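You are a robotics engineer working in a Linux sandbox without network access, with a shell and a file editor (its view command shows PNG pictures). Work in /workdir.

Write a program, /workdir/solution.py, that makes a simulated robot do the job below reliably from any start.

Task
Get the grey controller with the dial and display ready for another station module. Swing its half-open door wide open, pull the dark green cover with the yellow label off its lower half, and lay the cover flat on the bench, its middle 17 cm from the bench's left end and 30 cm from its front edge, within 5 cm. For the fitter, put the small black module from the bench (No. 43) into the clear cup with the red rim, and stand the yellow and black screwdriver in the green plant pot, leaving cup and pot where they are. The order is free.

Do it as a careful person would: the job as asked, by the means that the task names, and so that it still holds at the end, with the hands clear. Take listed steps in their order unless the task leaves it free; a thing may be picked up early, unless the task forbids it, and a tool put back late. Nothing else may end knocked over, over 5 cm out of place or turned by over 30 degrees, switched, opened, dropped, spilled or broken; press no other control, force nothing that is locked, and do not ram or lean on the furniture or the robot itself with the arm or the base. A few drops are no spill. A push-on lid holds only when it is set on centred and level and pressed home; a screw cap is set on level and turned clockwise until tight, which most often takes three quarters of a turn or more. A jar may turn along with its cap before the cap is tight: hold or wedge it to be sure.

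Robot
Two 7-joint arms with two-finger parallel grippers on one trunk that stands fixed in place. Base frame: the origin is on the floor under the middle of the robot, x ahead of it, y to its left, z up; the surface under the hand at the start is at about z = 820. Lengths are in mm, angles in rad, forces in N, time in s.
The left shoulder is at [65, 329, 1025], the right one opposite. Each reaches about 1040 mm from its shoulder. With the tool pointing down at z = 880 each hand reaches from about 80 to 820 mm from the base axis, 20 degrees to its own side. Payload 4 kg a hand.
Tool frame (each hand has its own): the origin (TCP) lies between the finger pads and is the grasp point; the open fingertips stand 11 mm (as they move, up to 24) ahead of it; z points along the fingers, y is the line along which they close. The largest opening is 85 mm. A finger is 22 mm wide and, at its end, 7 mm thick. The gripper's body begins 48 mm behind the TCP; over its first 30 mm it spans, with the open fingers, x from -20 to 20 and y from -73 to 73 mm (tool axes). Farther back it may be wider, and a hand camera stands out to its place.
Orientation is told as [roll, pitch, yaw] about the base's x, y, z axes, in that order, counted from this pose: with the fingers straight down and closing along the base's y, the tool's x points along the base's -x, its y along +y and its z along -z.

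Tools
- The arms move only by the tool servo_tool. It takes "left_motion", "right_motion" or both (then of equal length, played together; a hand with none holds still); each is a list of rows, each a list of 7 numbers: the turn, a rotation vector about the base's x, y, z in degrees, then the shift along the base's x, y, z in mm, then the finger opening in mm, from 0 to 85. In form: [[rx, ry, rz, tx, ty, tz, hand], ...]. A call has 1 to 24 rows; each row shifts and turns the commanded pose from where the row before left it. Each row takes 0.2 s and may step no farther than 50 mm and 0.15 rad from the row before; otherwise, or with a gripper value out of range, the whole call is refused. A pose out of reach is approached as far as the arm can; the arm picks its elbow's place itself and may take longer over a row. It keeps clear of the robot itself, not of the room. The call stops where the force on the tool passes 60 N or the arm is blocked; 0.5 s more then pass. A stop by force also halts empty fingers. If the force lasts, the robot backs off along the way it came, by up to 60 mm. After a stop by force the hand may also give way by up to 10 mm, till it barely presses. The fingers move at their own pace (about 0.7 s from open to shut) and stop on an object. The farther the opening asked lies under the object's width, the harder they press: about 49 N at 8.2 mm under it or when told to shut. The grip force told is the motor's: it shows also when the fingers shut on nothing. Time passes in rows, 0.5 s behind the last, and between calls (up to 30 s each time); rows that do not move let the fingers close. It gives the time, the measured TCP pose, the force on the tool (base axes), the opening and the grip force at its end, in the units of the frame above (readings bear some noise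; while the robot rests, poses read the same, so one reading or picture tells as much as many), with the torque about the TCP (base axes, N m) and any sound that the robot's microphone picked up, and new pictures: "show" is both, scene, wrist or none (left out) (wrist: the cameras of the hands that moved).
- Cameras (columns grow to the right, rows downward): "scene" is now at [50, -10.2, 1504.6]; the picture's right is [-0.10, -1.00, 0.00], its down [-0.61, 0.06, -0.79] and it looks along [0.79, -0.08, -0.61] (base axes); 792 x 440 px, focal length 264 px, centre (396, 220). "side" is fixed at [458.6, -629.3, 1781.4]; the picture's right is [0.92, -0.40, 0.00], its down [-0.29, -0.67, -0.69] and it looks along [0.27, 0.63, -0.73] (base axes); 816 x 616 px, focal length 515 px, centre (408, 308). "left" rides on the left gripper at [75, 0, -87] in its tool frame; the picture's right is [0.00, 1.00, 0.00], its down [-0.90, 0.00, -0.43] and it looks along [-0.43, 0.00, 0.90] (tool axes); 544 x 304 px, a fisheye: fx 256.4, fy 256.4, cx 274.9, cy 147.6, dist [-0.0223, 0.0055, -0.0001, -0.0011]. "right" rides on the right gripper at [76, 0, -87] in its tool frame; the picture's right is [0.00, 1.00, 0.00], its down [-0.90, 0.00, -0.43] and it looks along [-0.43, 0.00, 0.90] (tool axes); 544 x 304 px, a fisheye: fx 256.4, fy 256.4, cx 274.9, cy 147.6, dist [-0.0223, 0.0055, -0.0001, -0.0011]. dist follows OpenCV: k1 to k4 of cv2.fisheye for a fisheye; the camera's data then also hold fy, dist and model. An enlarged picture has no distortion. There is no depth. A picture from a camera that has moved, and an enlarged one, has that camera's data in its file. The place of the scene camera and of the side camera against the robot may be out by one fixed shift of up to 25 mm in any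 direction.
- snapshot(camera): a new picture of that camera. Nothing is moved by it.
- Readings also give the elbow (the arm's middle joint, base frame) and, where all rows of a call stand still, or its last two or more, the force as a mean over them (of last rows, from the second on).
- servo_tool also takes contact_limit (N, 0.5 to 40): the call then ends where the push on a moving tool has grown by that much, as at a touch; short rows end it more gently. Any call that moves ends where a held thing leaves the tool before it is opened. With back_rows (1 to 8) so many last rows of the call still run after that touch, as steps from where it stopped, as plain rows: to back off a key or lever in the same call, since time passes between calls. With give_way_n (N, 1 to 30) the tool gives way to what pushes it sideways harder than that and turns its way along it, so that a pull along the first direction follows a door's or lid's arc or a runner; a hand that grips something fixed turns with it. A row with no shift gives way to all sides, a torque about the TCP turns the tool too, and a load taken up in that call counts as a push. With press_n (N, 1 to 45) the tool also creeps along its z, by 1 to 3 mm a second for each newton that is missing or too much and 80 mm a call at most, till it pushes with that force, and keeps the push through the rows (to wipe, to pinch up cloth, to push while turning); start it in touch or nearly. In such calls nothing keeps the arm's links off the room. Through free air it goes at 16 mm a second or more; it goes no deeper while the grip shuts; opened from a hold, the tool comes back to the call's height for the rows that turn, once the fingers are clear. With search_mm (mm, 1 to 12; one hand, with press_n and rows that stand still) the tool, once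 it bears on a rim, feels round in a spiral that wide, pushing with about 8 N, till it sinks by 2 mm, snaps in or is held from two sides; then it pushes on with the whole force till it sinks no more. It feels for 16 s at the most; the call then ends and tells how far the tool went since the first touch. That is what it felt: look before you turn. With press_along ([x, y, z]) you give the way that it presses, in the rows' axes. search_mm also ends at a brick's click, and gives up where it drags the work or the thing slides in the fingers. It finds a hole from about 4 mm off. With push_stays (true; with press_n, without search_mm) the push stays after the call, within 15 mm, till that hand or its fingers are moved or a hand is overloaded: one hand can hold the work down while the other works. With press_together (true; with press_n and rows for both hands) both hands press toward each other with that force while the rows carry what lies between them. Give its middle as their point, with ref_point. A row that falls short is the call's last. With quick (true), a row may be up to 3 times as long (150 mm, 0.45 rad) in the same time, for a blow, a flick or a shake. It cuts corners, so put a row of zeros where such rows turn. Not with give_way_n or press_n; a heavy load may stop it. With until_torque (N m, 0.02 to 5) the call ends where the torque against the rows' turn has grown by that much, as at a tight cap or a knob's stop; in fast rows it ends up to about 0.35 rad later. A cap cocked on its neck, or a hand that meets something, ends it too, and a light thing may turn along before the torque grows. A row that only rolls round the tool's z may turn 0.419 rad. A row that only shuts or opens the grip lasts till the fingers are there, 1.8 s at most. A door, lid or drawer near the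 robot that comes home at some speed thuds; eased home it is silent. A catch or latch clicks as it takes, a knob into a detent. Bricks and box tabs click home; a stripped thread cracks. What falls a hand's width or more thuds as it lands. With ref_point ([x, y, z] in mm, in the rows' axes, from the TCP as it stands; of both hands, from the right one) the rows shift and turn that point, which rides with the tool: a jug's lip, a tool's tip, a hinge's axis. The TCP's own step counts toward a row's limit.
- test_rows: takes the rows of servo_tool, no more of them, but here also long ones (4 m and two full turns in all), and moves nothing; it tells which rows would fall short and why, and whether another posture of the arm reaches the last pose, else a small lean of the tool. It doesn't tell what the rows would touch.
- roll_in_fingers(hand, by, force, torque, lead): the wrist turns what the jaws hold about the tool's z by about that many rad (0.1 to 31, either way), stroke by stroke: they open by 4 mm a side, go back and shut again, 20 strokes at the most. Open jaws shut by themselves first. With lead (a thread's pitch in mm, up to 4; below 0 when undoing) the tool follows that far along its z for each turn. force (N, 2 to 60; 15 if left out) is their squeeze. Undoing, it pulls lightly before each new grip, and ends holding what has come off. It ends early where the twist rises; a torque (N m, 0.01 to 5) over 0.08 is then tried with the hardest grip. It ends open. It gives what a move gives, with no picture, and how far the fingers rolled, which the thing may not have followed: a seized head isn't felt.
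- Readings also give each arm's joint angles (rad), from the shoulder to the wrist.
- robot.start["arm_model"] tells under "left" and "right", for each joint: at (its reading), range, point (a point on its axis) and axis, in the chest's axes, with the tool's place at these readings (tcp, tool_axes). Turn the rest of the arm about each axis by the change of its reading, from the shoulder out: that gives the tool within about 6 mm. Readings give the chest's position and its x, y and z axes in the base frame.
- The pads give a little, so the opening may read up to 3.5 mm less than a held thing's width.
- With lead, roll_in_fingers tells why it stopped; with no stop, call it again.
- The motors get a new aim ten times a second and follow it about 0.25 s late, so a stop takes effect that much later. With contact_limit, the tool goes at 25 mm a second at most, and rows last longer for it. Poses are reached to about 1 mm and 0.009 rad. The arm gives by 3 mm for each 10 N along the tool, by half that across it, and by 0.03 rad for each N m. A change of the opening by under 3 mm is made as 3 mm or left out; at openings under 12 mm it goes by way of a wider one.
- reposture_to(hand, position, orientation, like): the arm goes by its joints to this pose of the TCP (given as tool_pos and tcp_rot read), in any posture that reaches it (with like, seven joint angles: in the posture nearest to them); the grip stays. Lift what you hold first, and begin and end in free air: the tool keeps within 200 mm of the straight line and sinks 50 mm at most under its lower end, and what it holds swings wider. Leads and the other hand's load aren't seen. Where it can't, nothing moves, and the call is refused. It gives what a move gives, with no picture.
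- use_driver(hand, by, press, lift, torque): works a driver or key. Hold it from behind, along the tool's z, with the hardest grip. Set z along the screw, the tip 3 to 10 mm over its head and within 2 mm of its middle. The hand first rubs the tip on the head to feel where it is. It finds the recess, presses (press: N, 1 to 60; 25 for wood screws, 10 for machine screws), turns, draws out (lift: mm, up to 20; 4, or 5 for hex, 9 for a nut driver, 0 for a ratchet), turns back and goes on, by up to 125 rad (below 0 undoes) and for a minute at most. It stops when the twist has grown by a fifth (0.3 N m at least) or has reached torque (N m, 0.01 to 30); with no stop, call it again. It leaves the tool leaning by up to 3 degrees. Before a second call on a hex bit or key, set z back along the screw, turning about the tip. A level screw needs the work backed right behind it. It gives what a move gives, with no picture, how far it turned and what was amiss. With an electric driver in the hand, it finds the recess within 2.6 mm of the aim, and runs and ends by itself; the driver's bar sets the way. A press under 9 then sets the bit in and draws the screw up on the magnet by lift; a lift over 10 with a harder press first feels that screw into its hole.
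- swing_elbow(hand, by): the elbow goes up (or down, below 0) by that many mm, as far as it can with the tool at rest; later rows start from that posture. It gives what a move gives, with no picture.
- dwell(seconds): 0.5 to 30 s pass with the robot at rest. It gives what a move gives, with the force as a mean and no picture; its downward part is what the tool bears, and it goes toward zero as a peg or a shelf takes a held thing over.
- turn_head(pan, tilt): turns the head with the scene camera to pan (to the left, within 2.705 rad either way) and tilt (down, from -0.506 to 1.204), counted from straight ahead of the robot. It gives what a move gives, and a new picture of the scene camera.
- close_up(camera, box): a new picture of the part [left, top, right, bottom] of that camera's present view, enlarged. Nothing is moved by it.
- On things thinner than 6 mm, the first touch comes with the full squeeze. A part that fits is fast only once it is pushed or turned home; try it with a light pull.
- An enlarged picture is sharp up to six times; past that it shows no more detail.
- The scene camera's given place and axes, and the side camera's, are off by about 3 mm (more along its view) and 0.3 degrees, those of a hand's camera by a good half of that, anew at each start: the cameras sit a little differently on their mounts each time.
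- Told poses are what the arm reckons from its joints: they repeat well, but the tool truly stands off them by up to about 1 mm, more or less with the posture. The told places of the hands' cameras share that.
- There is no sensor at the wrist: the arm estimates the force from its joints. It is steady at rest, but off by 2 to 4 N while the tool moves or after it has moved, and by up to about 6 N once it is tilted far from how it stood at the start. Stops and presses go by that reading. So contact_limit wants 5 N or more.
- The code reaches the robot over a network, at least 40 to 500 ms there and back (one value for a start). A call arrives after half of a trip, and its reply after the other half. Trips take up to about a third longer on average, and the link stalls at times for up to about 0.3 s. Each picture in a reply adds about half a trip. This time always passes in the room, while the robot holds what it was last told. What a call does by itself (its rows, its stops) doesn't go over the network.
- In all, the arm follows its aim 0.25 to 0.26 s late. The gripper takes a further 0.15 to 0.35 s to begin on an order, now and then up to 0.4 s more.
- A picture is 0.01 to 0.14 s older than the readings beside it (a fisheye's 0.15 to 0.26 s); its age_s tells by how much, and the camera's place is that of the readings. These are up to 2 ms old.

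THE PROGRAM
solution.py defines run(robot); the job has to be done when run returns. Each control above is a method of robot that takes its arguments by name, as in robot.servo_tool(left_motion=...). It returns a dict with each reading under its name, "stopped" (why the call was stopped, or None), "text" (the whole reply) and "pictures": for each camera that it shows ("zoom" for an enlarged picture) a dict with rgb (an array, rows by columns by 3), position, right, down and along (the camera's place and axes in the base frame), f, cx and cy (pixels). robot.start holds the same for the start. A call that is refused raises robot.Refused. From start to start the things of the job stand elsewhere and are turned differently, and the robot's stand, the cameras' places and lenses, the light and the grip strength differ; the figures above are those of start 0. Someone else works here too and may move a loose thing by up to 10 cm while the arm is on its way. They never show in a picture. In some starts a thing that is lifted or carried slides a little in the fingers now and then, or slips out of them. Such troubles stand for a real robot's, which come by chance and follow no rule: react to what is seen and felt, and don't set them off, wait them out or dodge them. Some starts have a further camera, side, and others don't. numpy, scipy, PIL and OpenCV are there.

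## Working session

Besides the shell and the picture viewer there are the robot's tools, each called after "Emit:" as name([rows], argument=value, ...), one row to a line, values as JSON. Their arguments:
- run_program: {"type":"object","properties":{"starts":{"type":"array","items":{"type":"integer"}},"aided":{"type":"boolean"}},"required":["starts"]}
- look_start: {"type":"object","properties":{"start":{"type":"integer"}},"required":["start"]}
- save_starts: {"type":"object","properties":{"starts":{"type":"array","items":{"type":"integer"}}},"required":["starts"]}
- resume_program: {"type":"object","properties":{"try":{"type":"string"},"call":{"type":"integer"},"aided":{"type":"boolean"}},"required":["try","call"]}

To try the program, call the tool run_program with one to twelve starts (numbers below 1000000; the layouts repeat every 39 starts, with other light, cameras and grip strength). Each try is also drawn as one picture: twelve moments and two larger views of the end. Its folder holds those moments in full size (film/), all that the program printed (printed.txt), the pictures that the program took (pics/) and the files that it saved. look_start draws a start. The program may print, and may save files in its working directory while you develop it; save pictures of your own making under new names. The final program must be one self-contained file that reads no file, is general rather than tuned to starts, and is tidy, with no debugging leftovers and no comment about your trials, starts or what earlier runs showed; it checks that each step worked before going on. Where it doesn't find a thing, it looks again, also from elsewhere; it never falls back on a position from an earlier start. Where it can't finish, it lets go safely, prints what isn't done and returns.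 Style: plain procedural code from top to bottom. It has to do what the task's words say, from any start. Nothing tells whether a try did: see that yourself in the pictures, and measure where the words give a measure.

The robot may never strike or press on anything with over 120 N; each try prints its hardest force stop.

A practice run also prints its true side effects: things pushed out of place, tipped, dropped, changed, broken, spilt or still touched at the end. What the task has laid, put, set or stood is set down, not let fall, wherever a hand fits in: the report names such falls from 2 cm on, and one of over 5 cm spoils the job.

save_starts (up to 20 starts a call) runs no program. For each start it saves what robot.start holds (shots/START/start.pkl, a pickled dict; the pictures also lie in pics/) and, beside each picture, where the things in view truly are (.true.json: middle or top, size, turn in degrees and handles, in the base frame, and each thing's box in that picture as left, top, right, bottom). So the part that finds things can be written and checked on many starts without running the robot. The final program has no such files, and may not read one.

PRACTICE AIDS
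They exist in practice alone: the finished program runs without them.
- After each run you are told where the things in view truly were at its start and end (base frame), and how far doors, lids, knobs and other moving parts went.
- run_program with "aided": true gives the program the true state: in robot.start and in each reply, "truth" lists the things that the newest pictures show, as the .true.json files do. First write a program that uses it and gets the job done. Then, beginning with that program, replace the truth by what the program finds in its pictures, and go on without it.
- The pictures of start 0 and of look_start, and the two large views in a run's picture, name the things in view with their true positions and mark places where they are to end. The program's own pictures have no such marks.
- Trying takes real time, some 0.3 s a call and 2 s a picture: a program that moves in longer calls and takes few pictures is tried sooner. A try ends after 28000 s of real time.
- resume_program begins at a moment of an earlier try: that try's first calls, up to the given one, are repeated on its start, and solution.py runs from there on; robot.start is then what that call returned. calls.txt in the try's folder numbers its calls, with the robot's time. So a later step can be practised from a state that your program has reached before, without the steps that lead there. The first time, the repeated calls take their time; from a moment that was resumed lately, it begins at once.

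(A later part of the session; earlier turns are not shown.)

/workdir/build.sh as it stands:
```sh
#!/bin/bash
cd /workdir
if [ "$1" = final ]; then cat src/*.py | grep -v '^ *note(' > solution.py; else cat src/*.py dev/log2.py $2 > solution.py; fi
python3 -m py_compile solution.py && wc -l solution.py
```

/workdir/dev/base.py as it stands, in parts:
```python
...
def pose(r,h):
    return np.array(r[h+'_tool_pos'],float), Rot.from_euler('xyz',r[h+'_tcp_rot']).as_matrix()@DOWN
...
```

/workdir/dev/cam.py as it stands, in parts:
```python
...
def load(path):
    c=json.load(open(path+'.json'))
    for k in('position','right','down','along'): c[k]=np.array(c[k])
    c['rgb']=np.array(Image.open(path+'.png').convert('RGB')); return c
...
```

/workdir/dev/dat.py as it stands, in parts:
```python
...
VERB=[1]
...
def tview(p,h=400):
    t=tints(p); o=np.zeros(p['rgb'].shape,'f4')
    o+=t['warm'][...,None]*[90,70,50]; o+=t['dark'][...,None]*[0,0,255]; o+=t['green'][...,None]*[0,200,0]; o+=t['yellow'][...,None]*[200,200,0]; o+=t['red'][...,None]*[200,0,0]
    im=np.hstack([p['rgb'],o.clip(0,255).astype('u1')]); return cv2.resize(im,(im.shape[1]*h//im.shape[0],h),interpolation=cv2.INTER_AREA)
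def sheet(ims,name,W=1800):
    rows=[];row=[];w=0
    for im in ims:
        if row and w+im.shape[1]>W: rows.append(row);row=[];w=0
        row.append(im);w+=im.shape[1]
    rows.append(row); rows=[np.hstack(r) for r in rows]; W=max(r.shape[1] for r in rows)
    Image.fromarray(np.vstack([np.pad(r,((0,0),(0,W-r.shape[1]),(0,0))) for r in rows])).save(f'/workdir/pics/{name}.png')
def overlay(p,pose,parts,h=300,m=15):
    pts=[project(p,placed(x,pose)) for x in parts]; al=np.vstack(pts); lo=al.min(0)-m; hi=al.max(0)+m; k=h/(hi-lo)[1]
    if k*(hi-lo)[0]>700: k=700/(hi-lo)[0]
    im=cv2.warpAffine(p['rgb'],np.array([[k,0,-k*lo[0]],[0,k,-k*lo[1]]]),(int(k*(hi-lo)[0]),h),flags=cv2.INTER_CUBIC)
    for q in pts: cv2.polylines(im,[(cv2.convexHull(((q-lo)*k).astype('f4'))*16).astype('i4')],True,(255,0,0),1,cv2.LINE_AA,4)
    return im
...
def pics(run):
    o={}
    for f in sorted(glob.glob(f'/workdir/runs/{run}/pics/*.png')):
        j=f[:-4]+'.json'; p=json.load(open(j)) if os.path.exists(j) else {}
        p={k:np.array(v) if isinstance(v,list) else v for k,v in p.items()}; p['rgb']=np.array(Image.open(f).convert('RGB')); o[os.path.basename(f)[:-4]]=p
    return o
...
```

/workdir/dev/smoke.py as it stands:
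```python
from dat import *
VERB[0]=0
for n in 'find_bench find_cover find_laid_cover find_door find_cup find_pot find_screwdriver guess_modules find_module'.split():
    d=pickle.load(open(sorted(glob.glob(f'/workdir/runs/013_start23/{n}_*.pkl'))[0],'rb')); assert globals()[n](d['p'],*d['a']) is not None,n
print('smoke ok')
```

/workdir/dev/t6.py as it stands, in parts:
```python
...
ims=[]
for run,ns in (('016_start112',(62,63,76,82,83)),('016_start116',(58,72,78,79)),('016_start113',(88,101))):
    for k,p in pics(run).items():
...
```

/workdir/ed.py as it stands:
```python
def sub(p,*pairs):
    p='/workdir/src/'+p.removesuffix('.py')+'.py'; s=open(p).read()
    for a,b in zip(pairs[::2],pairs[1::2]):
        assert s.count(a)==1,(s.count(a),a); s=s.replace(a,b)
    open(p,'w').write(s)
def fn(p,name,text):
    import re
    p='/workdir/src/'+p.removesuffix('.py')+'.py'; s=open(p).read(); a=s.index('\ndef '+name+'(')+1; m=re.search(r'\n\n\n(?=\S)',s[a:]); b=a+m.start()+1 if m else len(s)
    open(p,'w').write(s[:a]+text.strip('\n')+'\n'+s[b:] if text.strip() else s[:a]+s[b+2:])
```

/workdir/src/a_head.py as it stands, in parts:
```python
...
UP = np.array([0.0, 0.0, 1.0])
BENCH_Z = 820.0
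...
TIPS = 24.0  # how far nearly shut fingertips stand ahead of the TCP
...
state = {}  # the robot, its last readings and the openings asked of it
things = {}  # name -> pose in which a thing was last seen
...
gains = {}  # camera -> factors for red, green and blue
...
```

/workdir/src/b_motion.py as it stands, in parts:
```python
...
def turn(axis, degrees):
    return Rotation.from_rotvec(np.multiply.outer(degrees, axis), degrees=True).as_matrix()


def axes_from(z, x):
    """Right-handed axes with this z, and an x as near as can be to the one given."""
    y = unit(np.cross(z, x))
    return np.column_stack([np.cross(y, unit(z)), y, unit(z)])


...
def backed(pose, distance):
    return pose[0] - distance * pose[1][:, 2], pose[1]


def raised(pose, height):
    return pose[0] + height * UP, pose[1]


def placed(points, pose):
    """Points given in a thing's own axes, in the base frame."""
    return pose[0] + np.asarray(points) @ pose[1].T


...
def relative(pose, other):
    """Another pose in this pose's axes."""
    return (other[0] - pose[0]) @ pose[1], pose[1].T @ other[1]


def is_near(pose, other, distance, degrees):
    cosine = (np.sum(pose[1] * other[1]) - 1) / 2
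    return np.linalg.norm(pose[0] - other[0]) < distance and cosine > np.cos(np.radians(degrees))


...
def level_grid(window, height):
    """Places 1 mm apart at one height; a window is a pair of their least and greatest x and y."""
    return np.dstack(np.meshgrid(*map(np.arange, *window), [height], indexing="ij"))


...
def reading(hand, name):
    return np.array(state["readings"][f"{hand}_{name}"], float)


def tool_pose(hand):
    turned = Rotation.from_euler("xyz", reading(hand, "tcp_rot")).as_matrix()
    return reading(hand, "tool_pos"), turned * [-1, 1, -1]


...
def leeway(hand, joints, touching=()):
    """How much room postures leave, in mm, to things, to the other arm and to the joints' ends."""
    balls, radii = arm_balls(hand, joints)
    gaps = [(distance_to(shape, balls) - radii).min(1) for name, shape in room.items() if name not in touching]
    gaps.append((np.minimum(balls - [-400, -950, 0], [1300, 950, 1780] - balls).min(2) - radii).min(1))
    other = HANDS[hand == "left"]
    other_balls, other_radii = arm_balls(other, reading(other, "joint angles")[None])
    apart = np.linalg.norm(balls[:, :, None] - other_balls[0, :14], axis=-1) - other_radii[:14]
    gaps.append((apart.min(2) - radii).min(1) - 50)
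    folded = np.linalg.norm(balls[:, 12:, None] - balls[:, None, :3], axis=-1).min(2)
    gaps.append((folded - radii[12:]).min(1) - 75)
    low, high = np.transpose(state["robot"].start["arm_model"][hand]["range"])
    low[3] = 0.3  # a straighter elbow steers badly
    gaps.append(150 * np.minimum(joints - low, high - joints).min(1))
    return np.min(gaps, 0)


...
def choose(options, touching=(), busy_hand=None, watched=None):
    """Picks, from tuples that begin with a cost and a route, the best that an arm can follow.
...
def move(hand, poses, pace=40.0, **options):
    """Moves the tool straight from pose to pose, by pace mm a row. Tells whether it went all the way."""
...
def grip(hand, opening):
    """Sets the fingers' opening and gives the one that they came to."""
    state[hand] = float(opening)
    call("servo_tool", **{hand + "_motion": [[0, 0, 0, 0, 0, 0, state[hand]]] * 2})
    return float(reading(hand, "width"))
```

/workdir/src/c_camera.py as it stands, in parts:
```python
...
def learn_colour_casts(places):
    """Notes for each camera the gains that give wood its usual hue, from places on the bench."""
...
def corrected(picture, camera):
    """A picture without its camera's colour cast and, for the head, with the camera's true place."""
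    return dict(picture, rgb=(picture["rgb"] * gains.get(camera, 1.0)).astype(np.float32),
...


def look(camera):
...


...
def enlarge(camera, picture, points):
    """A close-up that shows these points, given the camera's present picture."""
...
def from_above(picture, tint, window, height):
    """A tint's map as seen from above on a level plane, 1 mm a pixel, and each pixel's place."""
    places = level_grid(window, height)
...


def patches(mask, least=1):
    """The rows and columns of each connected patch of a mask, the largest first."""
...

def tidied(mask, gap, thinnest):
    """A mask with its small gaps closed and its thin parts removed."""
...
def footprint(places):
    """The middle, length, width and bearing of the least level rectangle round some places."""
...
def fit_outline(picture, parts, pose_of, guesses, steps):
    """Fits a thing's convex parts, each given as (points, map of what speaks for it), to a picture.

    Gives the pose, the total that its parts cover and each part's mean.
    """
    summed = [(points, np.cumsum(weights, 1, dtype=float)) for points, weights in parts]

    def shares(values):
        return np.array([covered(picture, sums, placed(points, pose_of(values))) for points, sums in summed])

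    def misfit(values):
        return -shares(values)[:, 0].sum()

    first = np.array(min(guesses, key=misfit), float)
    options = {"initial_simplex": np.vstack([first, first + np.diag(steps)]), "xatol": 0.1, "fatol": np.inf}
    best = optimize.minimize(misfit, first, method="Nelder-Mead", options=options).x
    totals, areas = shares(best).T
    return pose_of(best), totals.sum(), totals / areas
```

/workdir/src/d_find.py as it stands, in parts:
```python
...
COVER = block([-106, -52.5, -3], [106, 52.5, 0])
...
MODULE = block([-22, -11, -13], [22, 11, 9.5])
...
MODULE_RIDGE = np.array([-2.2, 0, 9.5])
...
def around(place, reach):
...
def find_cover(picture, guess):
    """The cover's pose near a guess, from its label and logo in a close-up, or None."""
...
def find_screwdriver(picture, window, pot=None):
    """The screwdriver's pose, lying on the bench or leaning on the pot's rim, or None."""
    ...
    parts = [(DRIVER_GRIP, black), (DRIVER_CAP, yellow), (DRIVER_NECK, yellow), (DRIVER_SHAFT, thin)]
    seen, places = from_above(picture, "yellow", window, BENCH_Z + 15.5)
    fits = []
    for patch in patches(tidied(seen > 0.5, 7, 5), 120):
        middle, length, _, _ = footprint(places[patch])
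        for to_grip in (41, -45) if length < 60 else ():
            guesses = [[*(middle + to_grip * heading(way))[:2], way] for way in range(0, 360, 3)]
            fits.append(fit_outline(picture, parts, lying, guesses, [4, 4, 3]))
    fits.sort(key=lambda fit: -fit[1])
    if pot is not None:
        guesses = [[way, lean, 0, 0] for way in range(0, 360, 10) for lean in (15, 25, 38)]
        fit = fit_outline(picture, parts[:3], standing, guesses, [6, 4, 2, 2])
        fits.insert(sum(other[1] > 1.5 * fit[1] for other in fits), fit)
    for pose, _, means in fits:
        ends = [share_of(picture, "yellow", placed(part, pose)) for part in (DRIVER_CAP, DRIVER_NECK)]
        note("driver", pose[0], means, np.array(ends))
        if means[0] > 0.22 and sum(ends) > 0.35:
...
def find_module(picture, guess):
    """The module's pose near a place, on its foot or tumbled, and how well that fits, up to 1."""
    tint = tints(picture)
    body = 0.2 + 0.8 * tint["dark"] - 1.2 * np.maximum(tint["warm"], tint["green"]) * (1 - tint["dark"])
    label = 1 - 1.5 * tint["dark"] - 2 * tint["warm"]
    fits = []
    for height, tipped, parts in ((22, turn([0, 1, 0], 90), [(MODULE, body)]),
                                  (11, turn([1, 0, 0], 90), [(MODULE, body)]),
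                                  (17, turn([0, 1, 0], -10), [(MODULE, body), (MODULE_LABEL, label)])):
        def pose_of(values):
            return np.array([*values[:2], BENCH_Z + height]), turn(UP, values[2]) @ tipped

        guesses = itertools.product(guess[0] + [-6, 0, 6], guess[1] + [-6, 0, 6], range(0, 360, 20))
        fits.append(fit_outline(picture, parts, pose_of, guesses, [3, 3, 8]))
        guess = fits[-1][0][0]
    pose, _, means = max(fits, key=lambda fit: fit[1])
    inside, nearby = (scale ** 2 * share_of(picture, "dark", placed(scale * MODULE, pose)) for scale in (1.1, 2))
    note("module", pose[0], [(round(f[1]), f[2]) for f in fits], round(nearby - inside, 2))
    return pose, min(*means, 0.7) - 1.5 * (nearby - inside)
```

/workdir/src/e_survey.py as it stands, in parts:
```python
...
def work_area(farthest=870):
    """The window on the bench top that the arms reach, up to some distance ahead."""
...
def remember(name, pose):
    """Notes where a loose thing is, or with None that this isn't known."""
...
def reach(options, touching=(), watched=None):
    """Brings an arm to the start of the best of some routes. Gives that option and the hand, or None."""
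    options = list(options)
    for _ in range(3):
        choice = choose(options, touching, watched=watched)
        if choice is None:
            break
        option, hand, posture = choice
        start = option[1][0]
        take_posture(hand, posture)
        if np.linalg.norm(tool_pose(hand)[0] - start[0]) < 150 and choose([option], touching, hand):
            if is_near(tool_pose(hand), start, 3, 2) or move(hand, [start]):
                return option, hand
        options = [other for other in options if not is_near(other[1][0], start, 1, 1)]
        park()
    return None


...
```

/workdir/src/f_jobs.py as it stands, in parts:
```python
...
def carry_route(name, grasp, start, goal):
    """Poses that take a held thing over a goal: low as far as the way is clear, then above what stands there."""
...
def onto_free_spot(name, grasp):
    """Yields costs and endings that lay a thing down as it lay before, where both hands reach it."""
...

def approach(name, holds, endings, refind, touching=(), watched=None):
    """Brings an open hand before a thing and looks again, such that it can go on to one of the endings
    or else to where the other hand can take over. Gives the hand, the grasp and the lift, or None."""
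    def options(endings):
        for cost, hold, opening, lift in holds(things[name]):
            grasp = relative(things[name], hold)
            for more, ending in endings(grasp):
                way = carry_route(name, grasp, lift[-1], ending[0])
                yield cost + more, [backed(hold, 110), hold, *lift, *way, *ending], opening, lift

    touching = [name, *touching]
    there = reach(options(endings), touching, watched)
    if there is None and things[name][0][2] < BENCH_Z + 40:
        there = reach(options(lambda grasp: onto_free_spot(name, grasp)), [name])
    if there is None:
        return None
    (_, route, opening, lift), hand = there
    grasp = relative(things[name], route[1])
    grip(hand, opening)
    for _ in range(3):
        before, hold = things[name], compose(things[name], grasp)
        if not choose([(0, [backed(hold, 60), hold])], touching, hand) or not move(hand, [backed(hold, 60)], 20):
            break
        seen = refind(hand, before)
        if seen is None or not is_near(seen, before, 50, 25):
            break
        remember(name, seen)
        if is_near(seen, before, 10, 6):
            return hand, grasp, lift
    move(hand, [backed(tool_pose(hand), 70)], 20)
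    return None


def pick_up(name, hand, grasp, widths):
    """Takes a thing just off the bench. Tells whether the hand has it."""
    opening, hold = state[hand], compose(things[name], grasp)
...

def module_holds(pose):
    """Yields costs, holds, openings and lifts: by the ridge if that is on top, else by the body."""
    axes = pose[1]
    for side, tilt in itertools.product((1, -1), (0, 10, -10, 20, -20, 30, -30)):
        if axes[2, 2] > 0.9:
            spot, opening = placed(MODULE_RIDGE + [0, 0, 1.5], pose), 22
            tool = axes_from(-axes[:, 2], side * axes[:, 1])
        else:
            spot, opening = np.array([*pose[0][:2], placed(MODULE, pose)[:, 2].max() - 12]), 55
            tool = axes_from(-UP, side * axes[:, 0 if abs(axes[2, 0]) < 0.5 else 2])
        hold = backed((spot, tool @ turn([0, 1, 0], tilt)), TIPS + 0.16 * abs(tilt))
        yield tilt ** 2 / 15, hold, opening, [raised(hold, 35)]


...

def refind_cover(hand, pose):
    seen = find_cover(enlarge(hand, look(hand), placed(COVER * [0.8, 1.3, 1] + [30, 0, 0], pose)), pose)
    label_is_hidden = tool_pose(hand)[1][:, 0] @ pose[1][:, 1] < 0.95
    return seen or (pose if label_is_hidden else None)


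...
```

View /workdir/pics/v1.png

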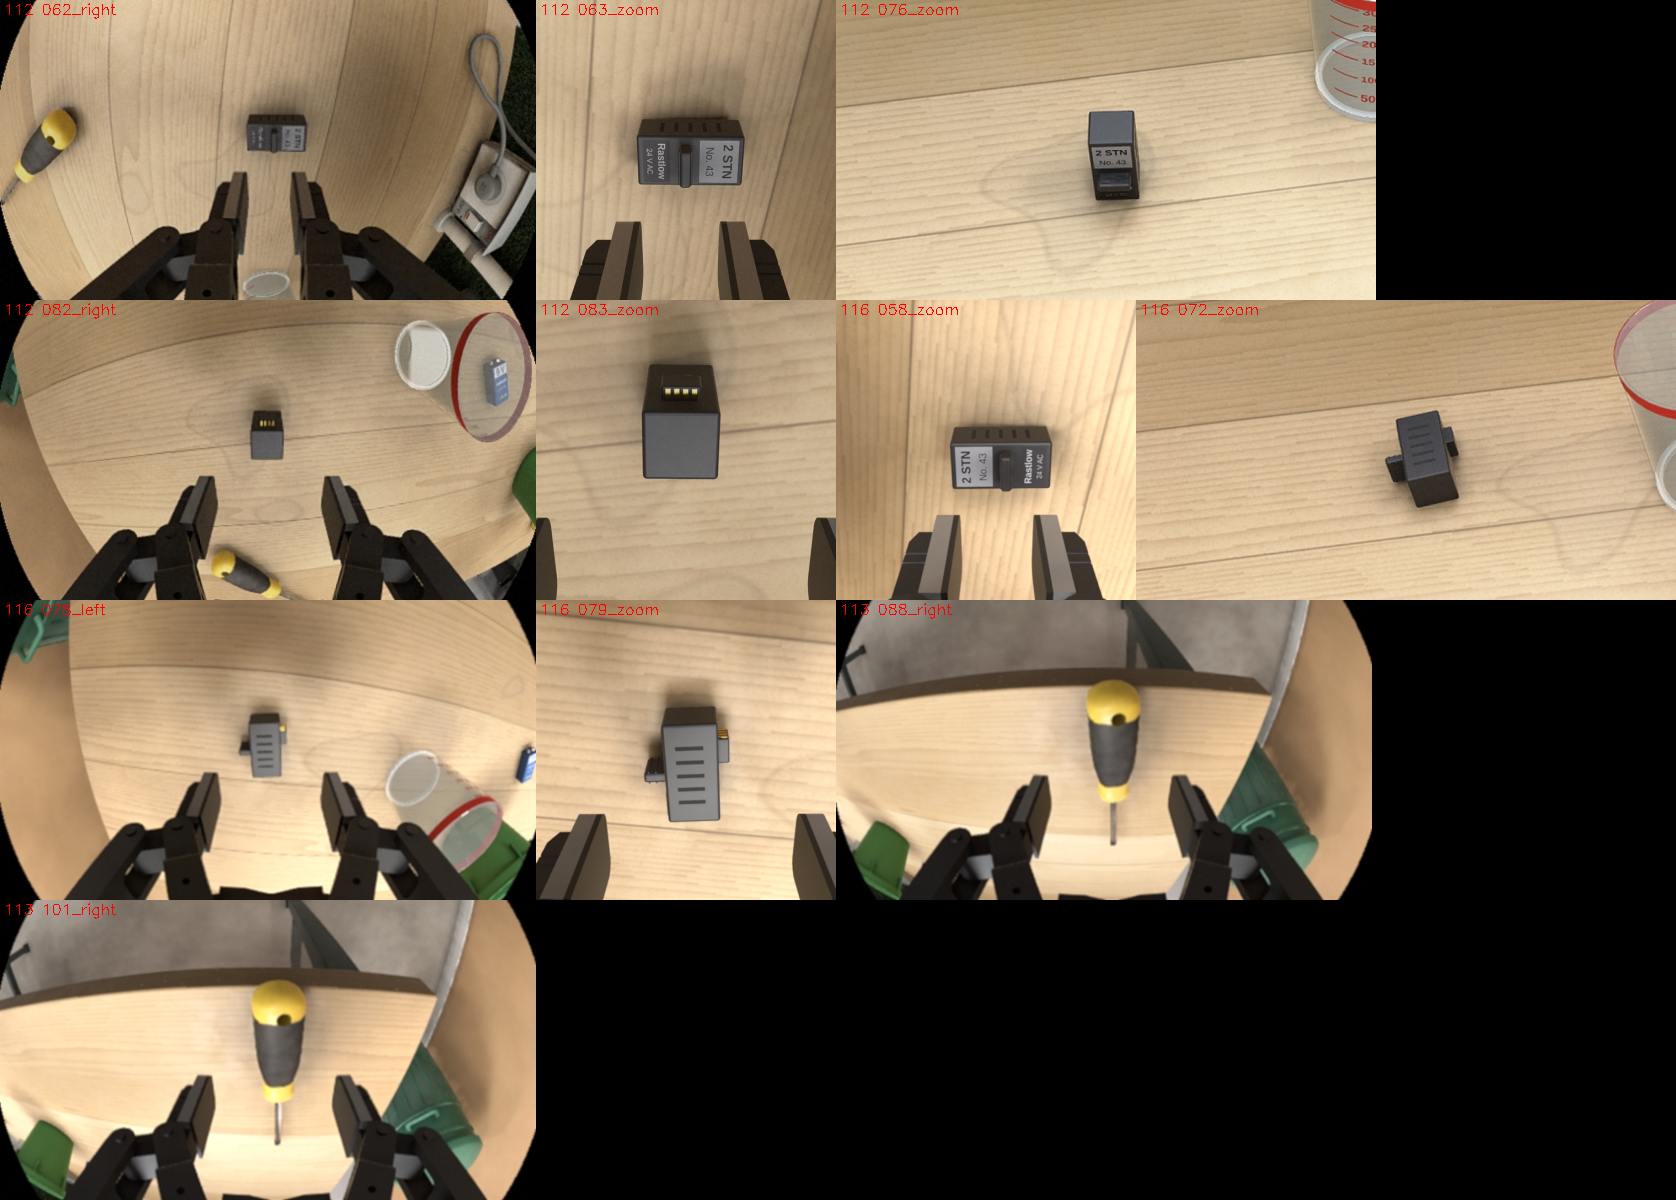

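```bash
cd /workdir/dev && cat >> dat.py <<'E'
class _R: pass
def replay(run,G):
    """pictures of a final-build run, colour corrected; G=(x,y) cover goal"""
    P=pics(run); r=_R(); r.start={'pictures':{c:P['000_'+c] for c in ('scene','left','right')}}; state.update({'robot':r,'head shift':np.zeros(3)}); gains.clear()
    things['bench']=(np.array([G[0]-300,G[1]+170,820.]),np.eye(3)); learn_colour_casts(level_grid(work_area(), BENCH_Z)[20::5, :-30:5]); cam='scene'
    for k in P:
        if k[4:]!='zoom': cam=k[4:]
        P[k]=corrected(P[k],cam)
    return P
E
cat > t7.py <<'E'
from dat import *
ims=[]
for run,G,g,ks in (('016_start112',(490,120),[584,-3,834.],('076','083')),('016_start116',(490,170),[609,152,834.],('072','079'))):
    P=replay(run,G)
    for k in ks:
        p=P[k+'_zoom']; pose,fit=find_module(p,np.array(g)); print(run,k,pose[0],pose[1].round(2).tolist(),fit); ims+= [overlay(p,pose,[MODULE],250,40).clip(0,255).astype('u1')]
P=replay('016_start113',(590,120))
for k in ('088_right',):
    p=P[k]; w=around(np.array([330,163,835.]),100); print(find_screwdriver(p,w)); ims.append(tview(p,250).clip(0,255).astype('u1'))
    seen, places = from_above(p, "yellow", w, BENCH_Z + 15.5)
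    for patch in patches(tidied(seen > 0.5, 7, 5), 120): print(footprint(places[patch]))
sheet(ims,'v1',1900)
E
OMP_NUM_THREADS=1 python3 -W ignore t7.py
```

```text
      . module [591.  -25.7 837. ] [(7891, array([0.9])), (7593, array([0.8])), (7898, array([0.9, 0. ]))] -0.0
016_start112 076 [591.  -25.7 837. ] [[-0.98, -0.06, 0.17], [0.06, -1.0, -0.01], [0.17, 0.0, 0.98]] 0.04015495760668541
      . module [583.7  -3.4 842. ] [(23654, array([0.9])), (16652, array([0.6])), (13593, array([ 0.5, -0.5]))] -0.09
016_start112 083 [583.7  -3.4 842. ] [[-0.0, 0.99, -0.12], [-0.0, -0.12, -0.99], [-1.0, 0.0, 0.0]] 0.8373847184580787
      . module [617.1 134.5 831. ] [(8261, array([0.8])), (8655, array([0.9])), (7786, array([ 0.9, -0.5]))] 0.09
016_start116 072 [617.1 134.5 831. ] [[0.99, -0.0, 0.11], [0.11, 0.0, -0.99], [0.0, 1.0, 0.0]] 0.567352576703348
      . module [609.3 149.6 837. ] [(12393, array([0.6])), (14007, array([0.6])), (14197, array([0.6, 0.1]))] 0.02
016_start116 079 [609.3 149.6 837. ] [[0.98, -0.14, -0.17], [0.13, 0.99, -0.02], [0.17, 0.0, 0.98]] 0.07752380247404683
      . driver [255.3 177.4 835.5] [0.6 0.9 0.  0. ] [0.9 0. ]
(array([255.3, 177.4, 835.5]), array([[ 0. ,  0.4, -0.9],
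       [ 0. ,  0.9,  0.4],
       [ 1. , -0. ,  0. ]]))
(array([295. , 163.5, 835.5]), 34.0, 33.0, 180.0)
(array([383.5, 165.5, 835.5]), 25.0, 25.0, 90.0)
```

View /workdir/pics/v1.png

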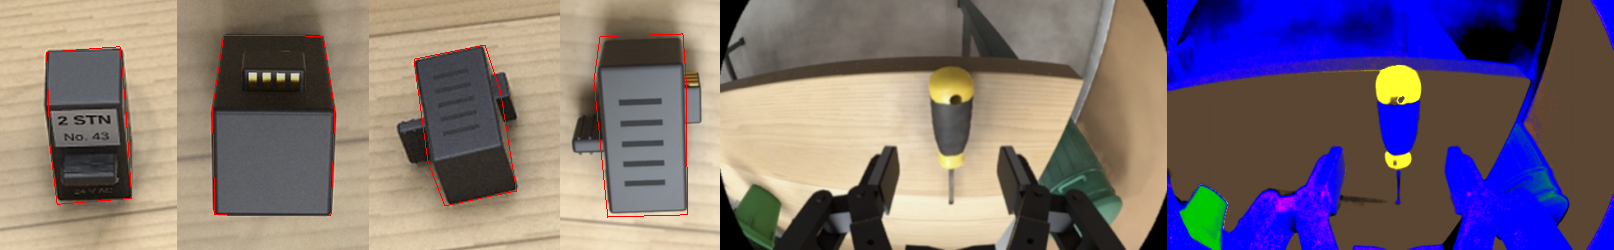

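```bash
cd /workdir && cat dev/t3.py && (cd dev; OMP_NUM_THREADS=1 timeout 500 python3 -W ignore t3.py '013*' | tail -8) ; cat > /tmp/e2.py <<'E'
from ed import *
fn('b_motion','is_near','''def apart(pose, other):
    """How far two poses differ in place or in turn, a degree counting as 2 mm."""
    angle = Rotation.from_matrix(pose[1].T @ other[1]).magnitude()
    return max(np.linalg.norm(pose[0] - other[0]), 2 * np.degrees(angle))
''')
sub('b_motion','''    apart = np.linalg.norm(balls[:, :, None] - other_balls[0, :14], axis=-1) - other_radii[:14]
    gaps.append((apart.min(2)''','''    between = np.linalg.norm(balls[:, :, None] - other_balls[0, :14], axis=-1) - other_radii[:14]
    gaps.append((between.min(2)''')
sub('e_survey','is_near(tool_pose(hand), start, 3, 2)','apart(tool_pose(hand), start) < 3','not is_near(other[1][0], start, 1, 1)','apart(other[1][0], start) > 1')
sub('a_head','dice = ','doubtful = []  # holds before which a hand didn\'t see what the head had seen\ndice = ')
fn('f_jobs','approach','''def approach(name, holds, endings, refind, touching=(), watched=None):
    """Brings an open hand before a thing and looks again, such that it can go on to one of the endings
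    or else to where the other hand can take over. Gives the hand, the grasp and the lift, or None."""
    def options(endings):
        for cost, hold, opening, lift in holds(things[name]):
            cost += 15 * any(apart(hold, other) < 50 for other in doubtful)
            grasp = relative(things[name], hold)
            for more, ending in endings(grasp):
                way = carry_route(name, grasp, lift[-1], ending[0])
                yield cost + more, [backed(hold, 110), hold, *lift, *way, *ending], hold, opening, lift

    touching = [name, *touching]
    there = reach(options(endings), touching, watched)
    if there is None and things[name][0][2] < BENCH_Z + 40:
        there = reach(options(lambda grasp: onto_free_spot(name, grasp)), [name])
    if there is None:
        return None
    (_, _, hold, opening, lift), hand = there
    for _ in range(3):
        grip(hand, opening)
        if not choose([(0, [backed(hold, 60), hold])], touching, hand) or not move(hand, [backed(hold, 60)], 20):
            break
        before, seen = hold, refind(hand, things[name])
        nearest = seen and min(holds(seen), key=lambda option: apart(option[1], before))
        if nearest and apart(nearest[1], before) < 60:
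            remember(name, seen)
            _, hold, opening, lift = nearest
        elif not any(np.linalg.norm(hold[0] - other[0]) < 25 for other in doubtful):
            doubtful.append(hold)  # the head is believed only if it sees the thing here once more
            break
        if apart(hold, before) < 11 and opening == state[hand]:
            return hand, relative(things[name], hold), lift
    move(hand, [backed(tool_pose(hand), 70)], 20)
    return None
''')
fn('f_jobs','module_holds','''def module_holds(pose):
    """Yields costs, holds, openings and lifts: best by the ridge if that is on top, else across the body."""
    along, across, ridge = pose[1].T
    under_top = np.array([*pose[0][:2], placed(MODULE, pose)[:, 2].max() - 12])
    ways = [(100, under_top, UP, edge, 55) for edge in ([along] if abs(along[2]) < 0.5 else [across, ridge])]
    if ridge[2] > 0.9:
        ways.append((0, placed(MODULE_RIDGE + [0, 0, 1.5], pose), ridge, across, 22))
    for (cost, spot, top, edge, opening), side, tilt in itertools.product(ways, (1, -1), range(-30, 31, 10)):
        hold = backed((spot, axes_from(-top, side * edge) @ turn([0, 1, 0], tilt)), TIPS + 0.16 * abs(tilt))
        yield cost + tilt ** 2 / 15, hold, opening, [raised(hold, 35)]
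''')
fn('f_jobs','refind_cover','''def refind_cover(hand, pose):
    return find_cover(enlarge(hand, look(hand), placed(COVER * [0.8, 1.3, 1] + [30, 0, 0], pose)), pose)
''')
sub('c_camera','first = np.array(min(guesses, key=misfit), float)','first = np.array(max(guesses, key=lambda values: np.divide(*shares(values).T).sum()), float)')
sub('d_find','fits.sort(key=lambda fit: -fit[1])','fits.sort(key=lambda fit: -fit[2].sum())',
 'pose, _, means = max(fits, key=lambda fit: fit[1])','pose, _, means = max(fits, key=lambda fit: (fit[2].min() > 0.3, fit[1]))')
E
PYTHONPATH=/workdir python3 /tmp/e2.py; grep -n is_near src/*.py dev/*.py | grep -v final_v1; cd dev;  OMP_NUM_THREADS=1 timeout 500 python3 -W ignore t3.py '013*' | tail -8
```

```text
from dat import *
import sys
VERB[0]=0
for f in sorted(sum([glob.glob(f'/workdir/runs/{a}/find_screwdriver*.pkl') for a in sys.argv[1:]],[])):
    d=pickle.load(open(f,'rb')); r=find_screwdriver(d['p'],*d['a']); t=d['T']['flat screwdriver']
    e=None if r is None else np.linalg.norm(placed([0,0,59],r)-t['centre'])
    if e is None or e>12: print(f[14:],e,t['centre'])
013_start27/find_screwdriver_073_025.pkl 26.633548365438187 [417.0, -177.0, 835.0]
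013_start27/find_screwdriver_073_025.pkl 26.633548365438187 [417.0, -177.0, 835.0]
```

```bash
cd /workdir && PYTHONPATH=/workdir python3 -c "
from ed import *
sub('f_jobs','_, hold, opening, lift = nearest','_, hold, opening, _ = nearest')" && cat > dev/drop2.py <<'E'
# ---- dev: deliberate drops of module and screwdriver, to practise the recovery
_move=move; _deliver=deliver
STEPS={k:v for k,v in STEPS.items() if 'cover' not in k}
_left={'module':3,'screwdriver':2}
def deliver(name,*a,**k):
    state['carry']=name
    try: return _deliver(name,*a,**k)
    finally: state['carry']=None
def move(hand,poses,pace=40.0,**o):
    n=state.get('carry')
    if n and _left.get(n):
        _left[n]-=1; rg=np.random.default_rng(int(state['robot'].start['pictures']['scene']['rgb'].sum())+state['n']); P=[tool_pose(hand),*poses]
        L=np.cumsum([0]+[max(np.linalg.norm(a[0]-b[0]),1.5*apart(a,(a[0],b[1])))+1e-3 for a,b in zip(P,P[1:])]); s=np.interp(rg.uniform(0,L[-1]),L,range(len(L))); i=int(s); a,b=P[i],P[i+1]
        tw=Rotation.from_matrix(b[1]@a[1].T).as_rotvec()
        _move(hand,[*poses[:i],(a[0]+(s-i)*(b[0]-a[0]),Rotation.from_rotvec((s-i)*tw).as_matrix()@a[1])],pace); print('DROP',n,s); grip(hand,reading(hand,'width')+12); grip(hand,0); return False
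    return _move(hand,poses,pace,**o)
E
cd dev; OMP_NUM_THREADS=1 python3 -W ignore t7.py | cut -c1-150 | head -14; OMP_NUM_THREADS=1 python3 -W ignore smoke.py; cat > t8.py <<'E'
from dat import *
import sys
VERB[0]=0; n=0
for f in sorted(sum([glob.glob(f'/workdir/runs/{a}/find_module*.pkl') for a in sys.argv[1:]],[])):
    d=pickle.load(open(f,'rb')); t=d['T']['station module']; r,fit=find_module(d['p'],*d['a']); n+=1
    real=np.linalg.norm((d['a'][0]-t['centre'])[:2])<45; e=np.linalg.norm(r[0]-t['centre'])
    if real and (e>8 or fit<.35) or not real and fit>.1: print(f[14:],'real' if real else 'FALSE',round(e),round(fit,2),r[0],t['centre'],t.get('tilt'),'hand' if d['p']['position'][2]<1300 else '')
print(n)
E
OMP_NUM_THREADS=1 timeout 500 python3 -W ignore t8.py '013*'; cd ..; ./build.sh dev dev/drop2.py
```

```text
      . module [584.1 -23.8 842. ] [(7891, array([0.9])), (7593, array([0.8])), (7898, array([0.9, 0. ]))] -0.0
016_start112 076 [584.1 -23.8 842. ] [[0.0, -1.0, 0.08], [0.0, 0.08, 1.0], [-1.0, 0.0, 0.0]] 0.7000137566787532
      . module [583.7  -3.4 842. ] [(23654, array([0.9])), (16652, array([0.6])), (13593, array([ 0.5, -0.5]))] -0.09
016_start112 083 [583.7  -3.4 842. ] [[-0.0, 0.99, -0.12], [-0.0, -0.12, -0.99], [-1.0, 0.0, 0.0]] 0.8373847184580787
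      . module [617.1 134.5 831. ] [(8302, array([0.8])), (8655, array([0.9])), (7786, array([ 0.9, -0.5]))] 0.09
016_start116 072 [617.1 134.5 831. ] [[0.99, -0.0, 0.11], [0.11, 0.0, -0.99], [0.0, 1.0, 0.0]] 0.5672084336370091
      . module [608.  151.4 831. ] [(12393, array([0.6])), (14007, array([0.6])), (14216, array([0.6, 0.1]))] 0.02
016_start116 079 [608.  151.4 831. ] [[-0.99, 0.0, -0.14], [-0.14, -0.0, 0.99], [0.0, 1.0, 0.0]] 0.606479475196942
      . driver [331.6 164.4 835.5] [0.6 0.9 0.4 1.3] [1.  0.5]
(array([331.6, 164.4, 835.5]), array([[-0.,  0.,  1.],
       [ 0., -1.,  0.],
       [ 1.,  0.,  0.]]))
(array([295. , 163.5, 835.5]), 34.0, 33.0, 180.0)
(array([383.5, 165.5, 835.5]), 25.0, 25.0, 90.0)
smoke ok
013_start17/find_module_045_017.pkl real 16 -0.89 [628.9 123.8 837. ] [613.0, 125.0, 837.0] 10 hand
013_start17/find_module_057_025.pkl real 69 -0.4 [677.8 103.5 831. ] [613.0, 125.0, 837.0] 10 hand
013_start17/find_module_069_033.pkl real 16 -0.82 [629.  124.7 837. ] [613.0, 125.0, 837.0] 10 hand
013_start17/find_module_081_041.pkl real 67 -0.24 [674.3  99.7 831. ] [613.0, 125.0, 837.0] 10 hand
013_start17/find_module_143_071.pkl FALSE 320 0.1 [ 631.  -194.9  831. ] [613.0, 125.0, 837.0] 10 
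013_start17/find_module_151_076.pkl real 16 -0.98 [629.2 124.2 837. ] [613.0, 125.0, 837.0] 10 hand
013_start17/find_module_156_081.pkl FALSE 320 0.11 [ 630.6 -194.9  831. ] [613.0, 125.0, 837.0] 10 
013_start17/find_module_164_086.pkl real 64 -0.32 [674.3 106.2 831. ] [613.0, 125.0, 837.0] 10 hand
013_start17/find_module_169_091.pkl FALSE 320 0.11 [ 631.1 -194.8  831. ] [613.0, 125.0, 837.0] 10 
013_start17/find_module_177_096.pkl real 69 -0.17 [674.9  94.  831. ] [613.0, 125.0, 837.0] 10 hand
013_start17/find_module_182_101.pkl FALSE 320 0.12 [ 630.7 -194.9  831. ] [613.0, 125.0, 837.0] 10 
013_start17/find_module_190_106.pkl real 65 -0.36 [674.2 105.5 831. ] [613.0, 125.0, 837.0] 10 hand
013_start17/find_module_195_111.pkl FALSE 324 0.11 [ 632.6 -198.   831. ] [613.0, 125.0, 837.0] 10 
013_start22/find_module_053_022.pkl real 10 0.6 [615.1 -28.5 831. ] [606.0, -28.0, 836.0] 158 
013_start22/find_module_054_023.pkl real 9 0.7 [613.4 -28.2 831. ] [606.0, -28.0, 836.0] 158 
95
1397 solution.py
```

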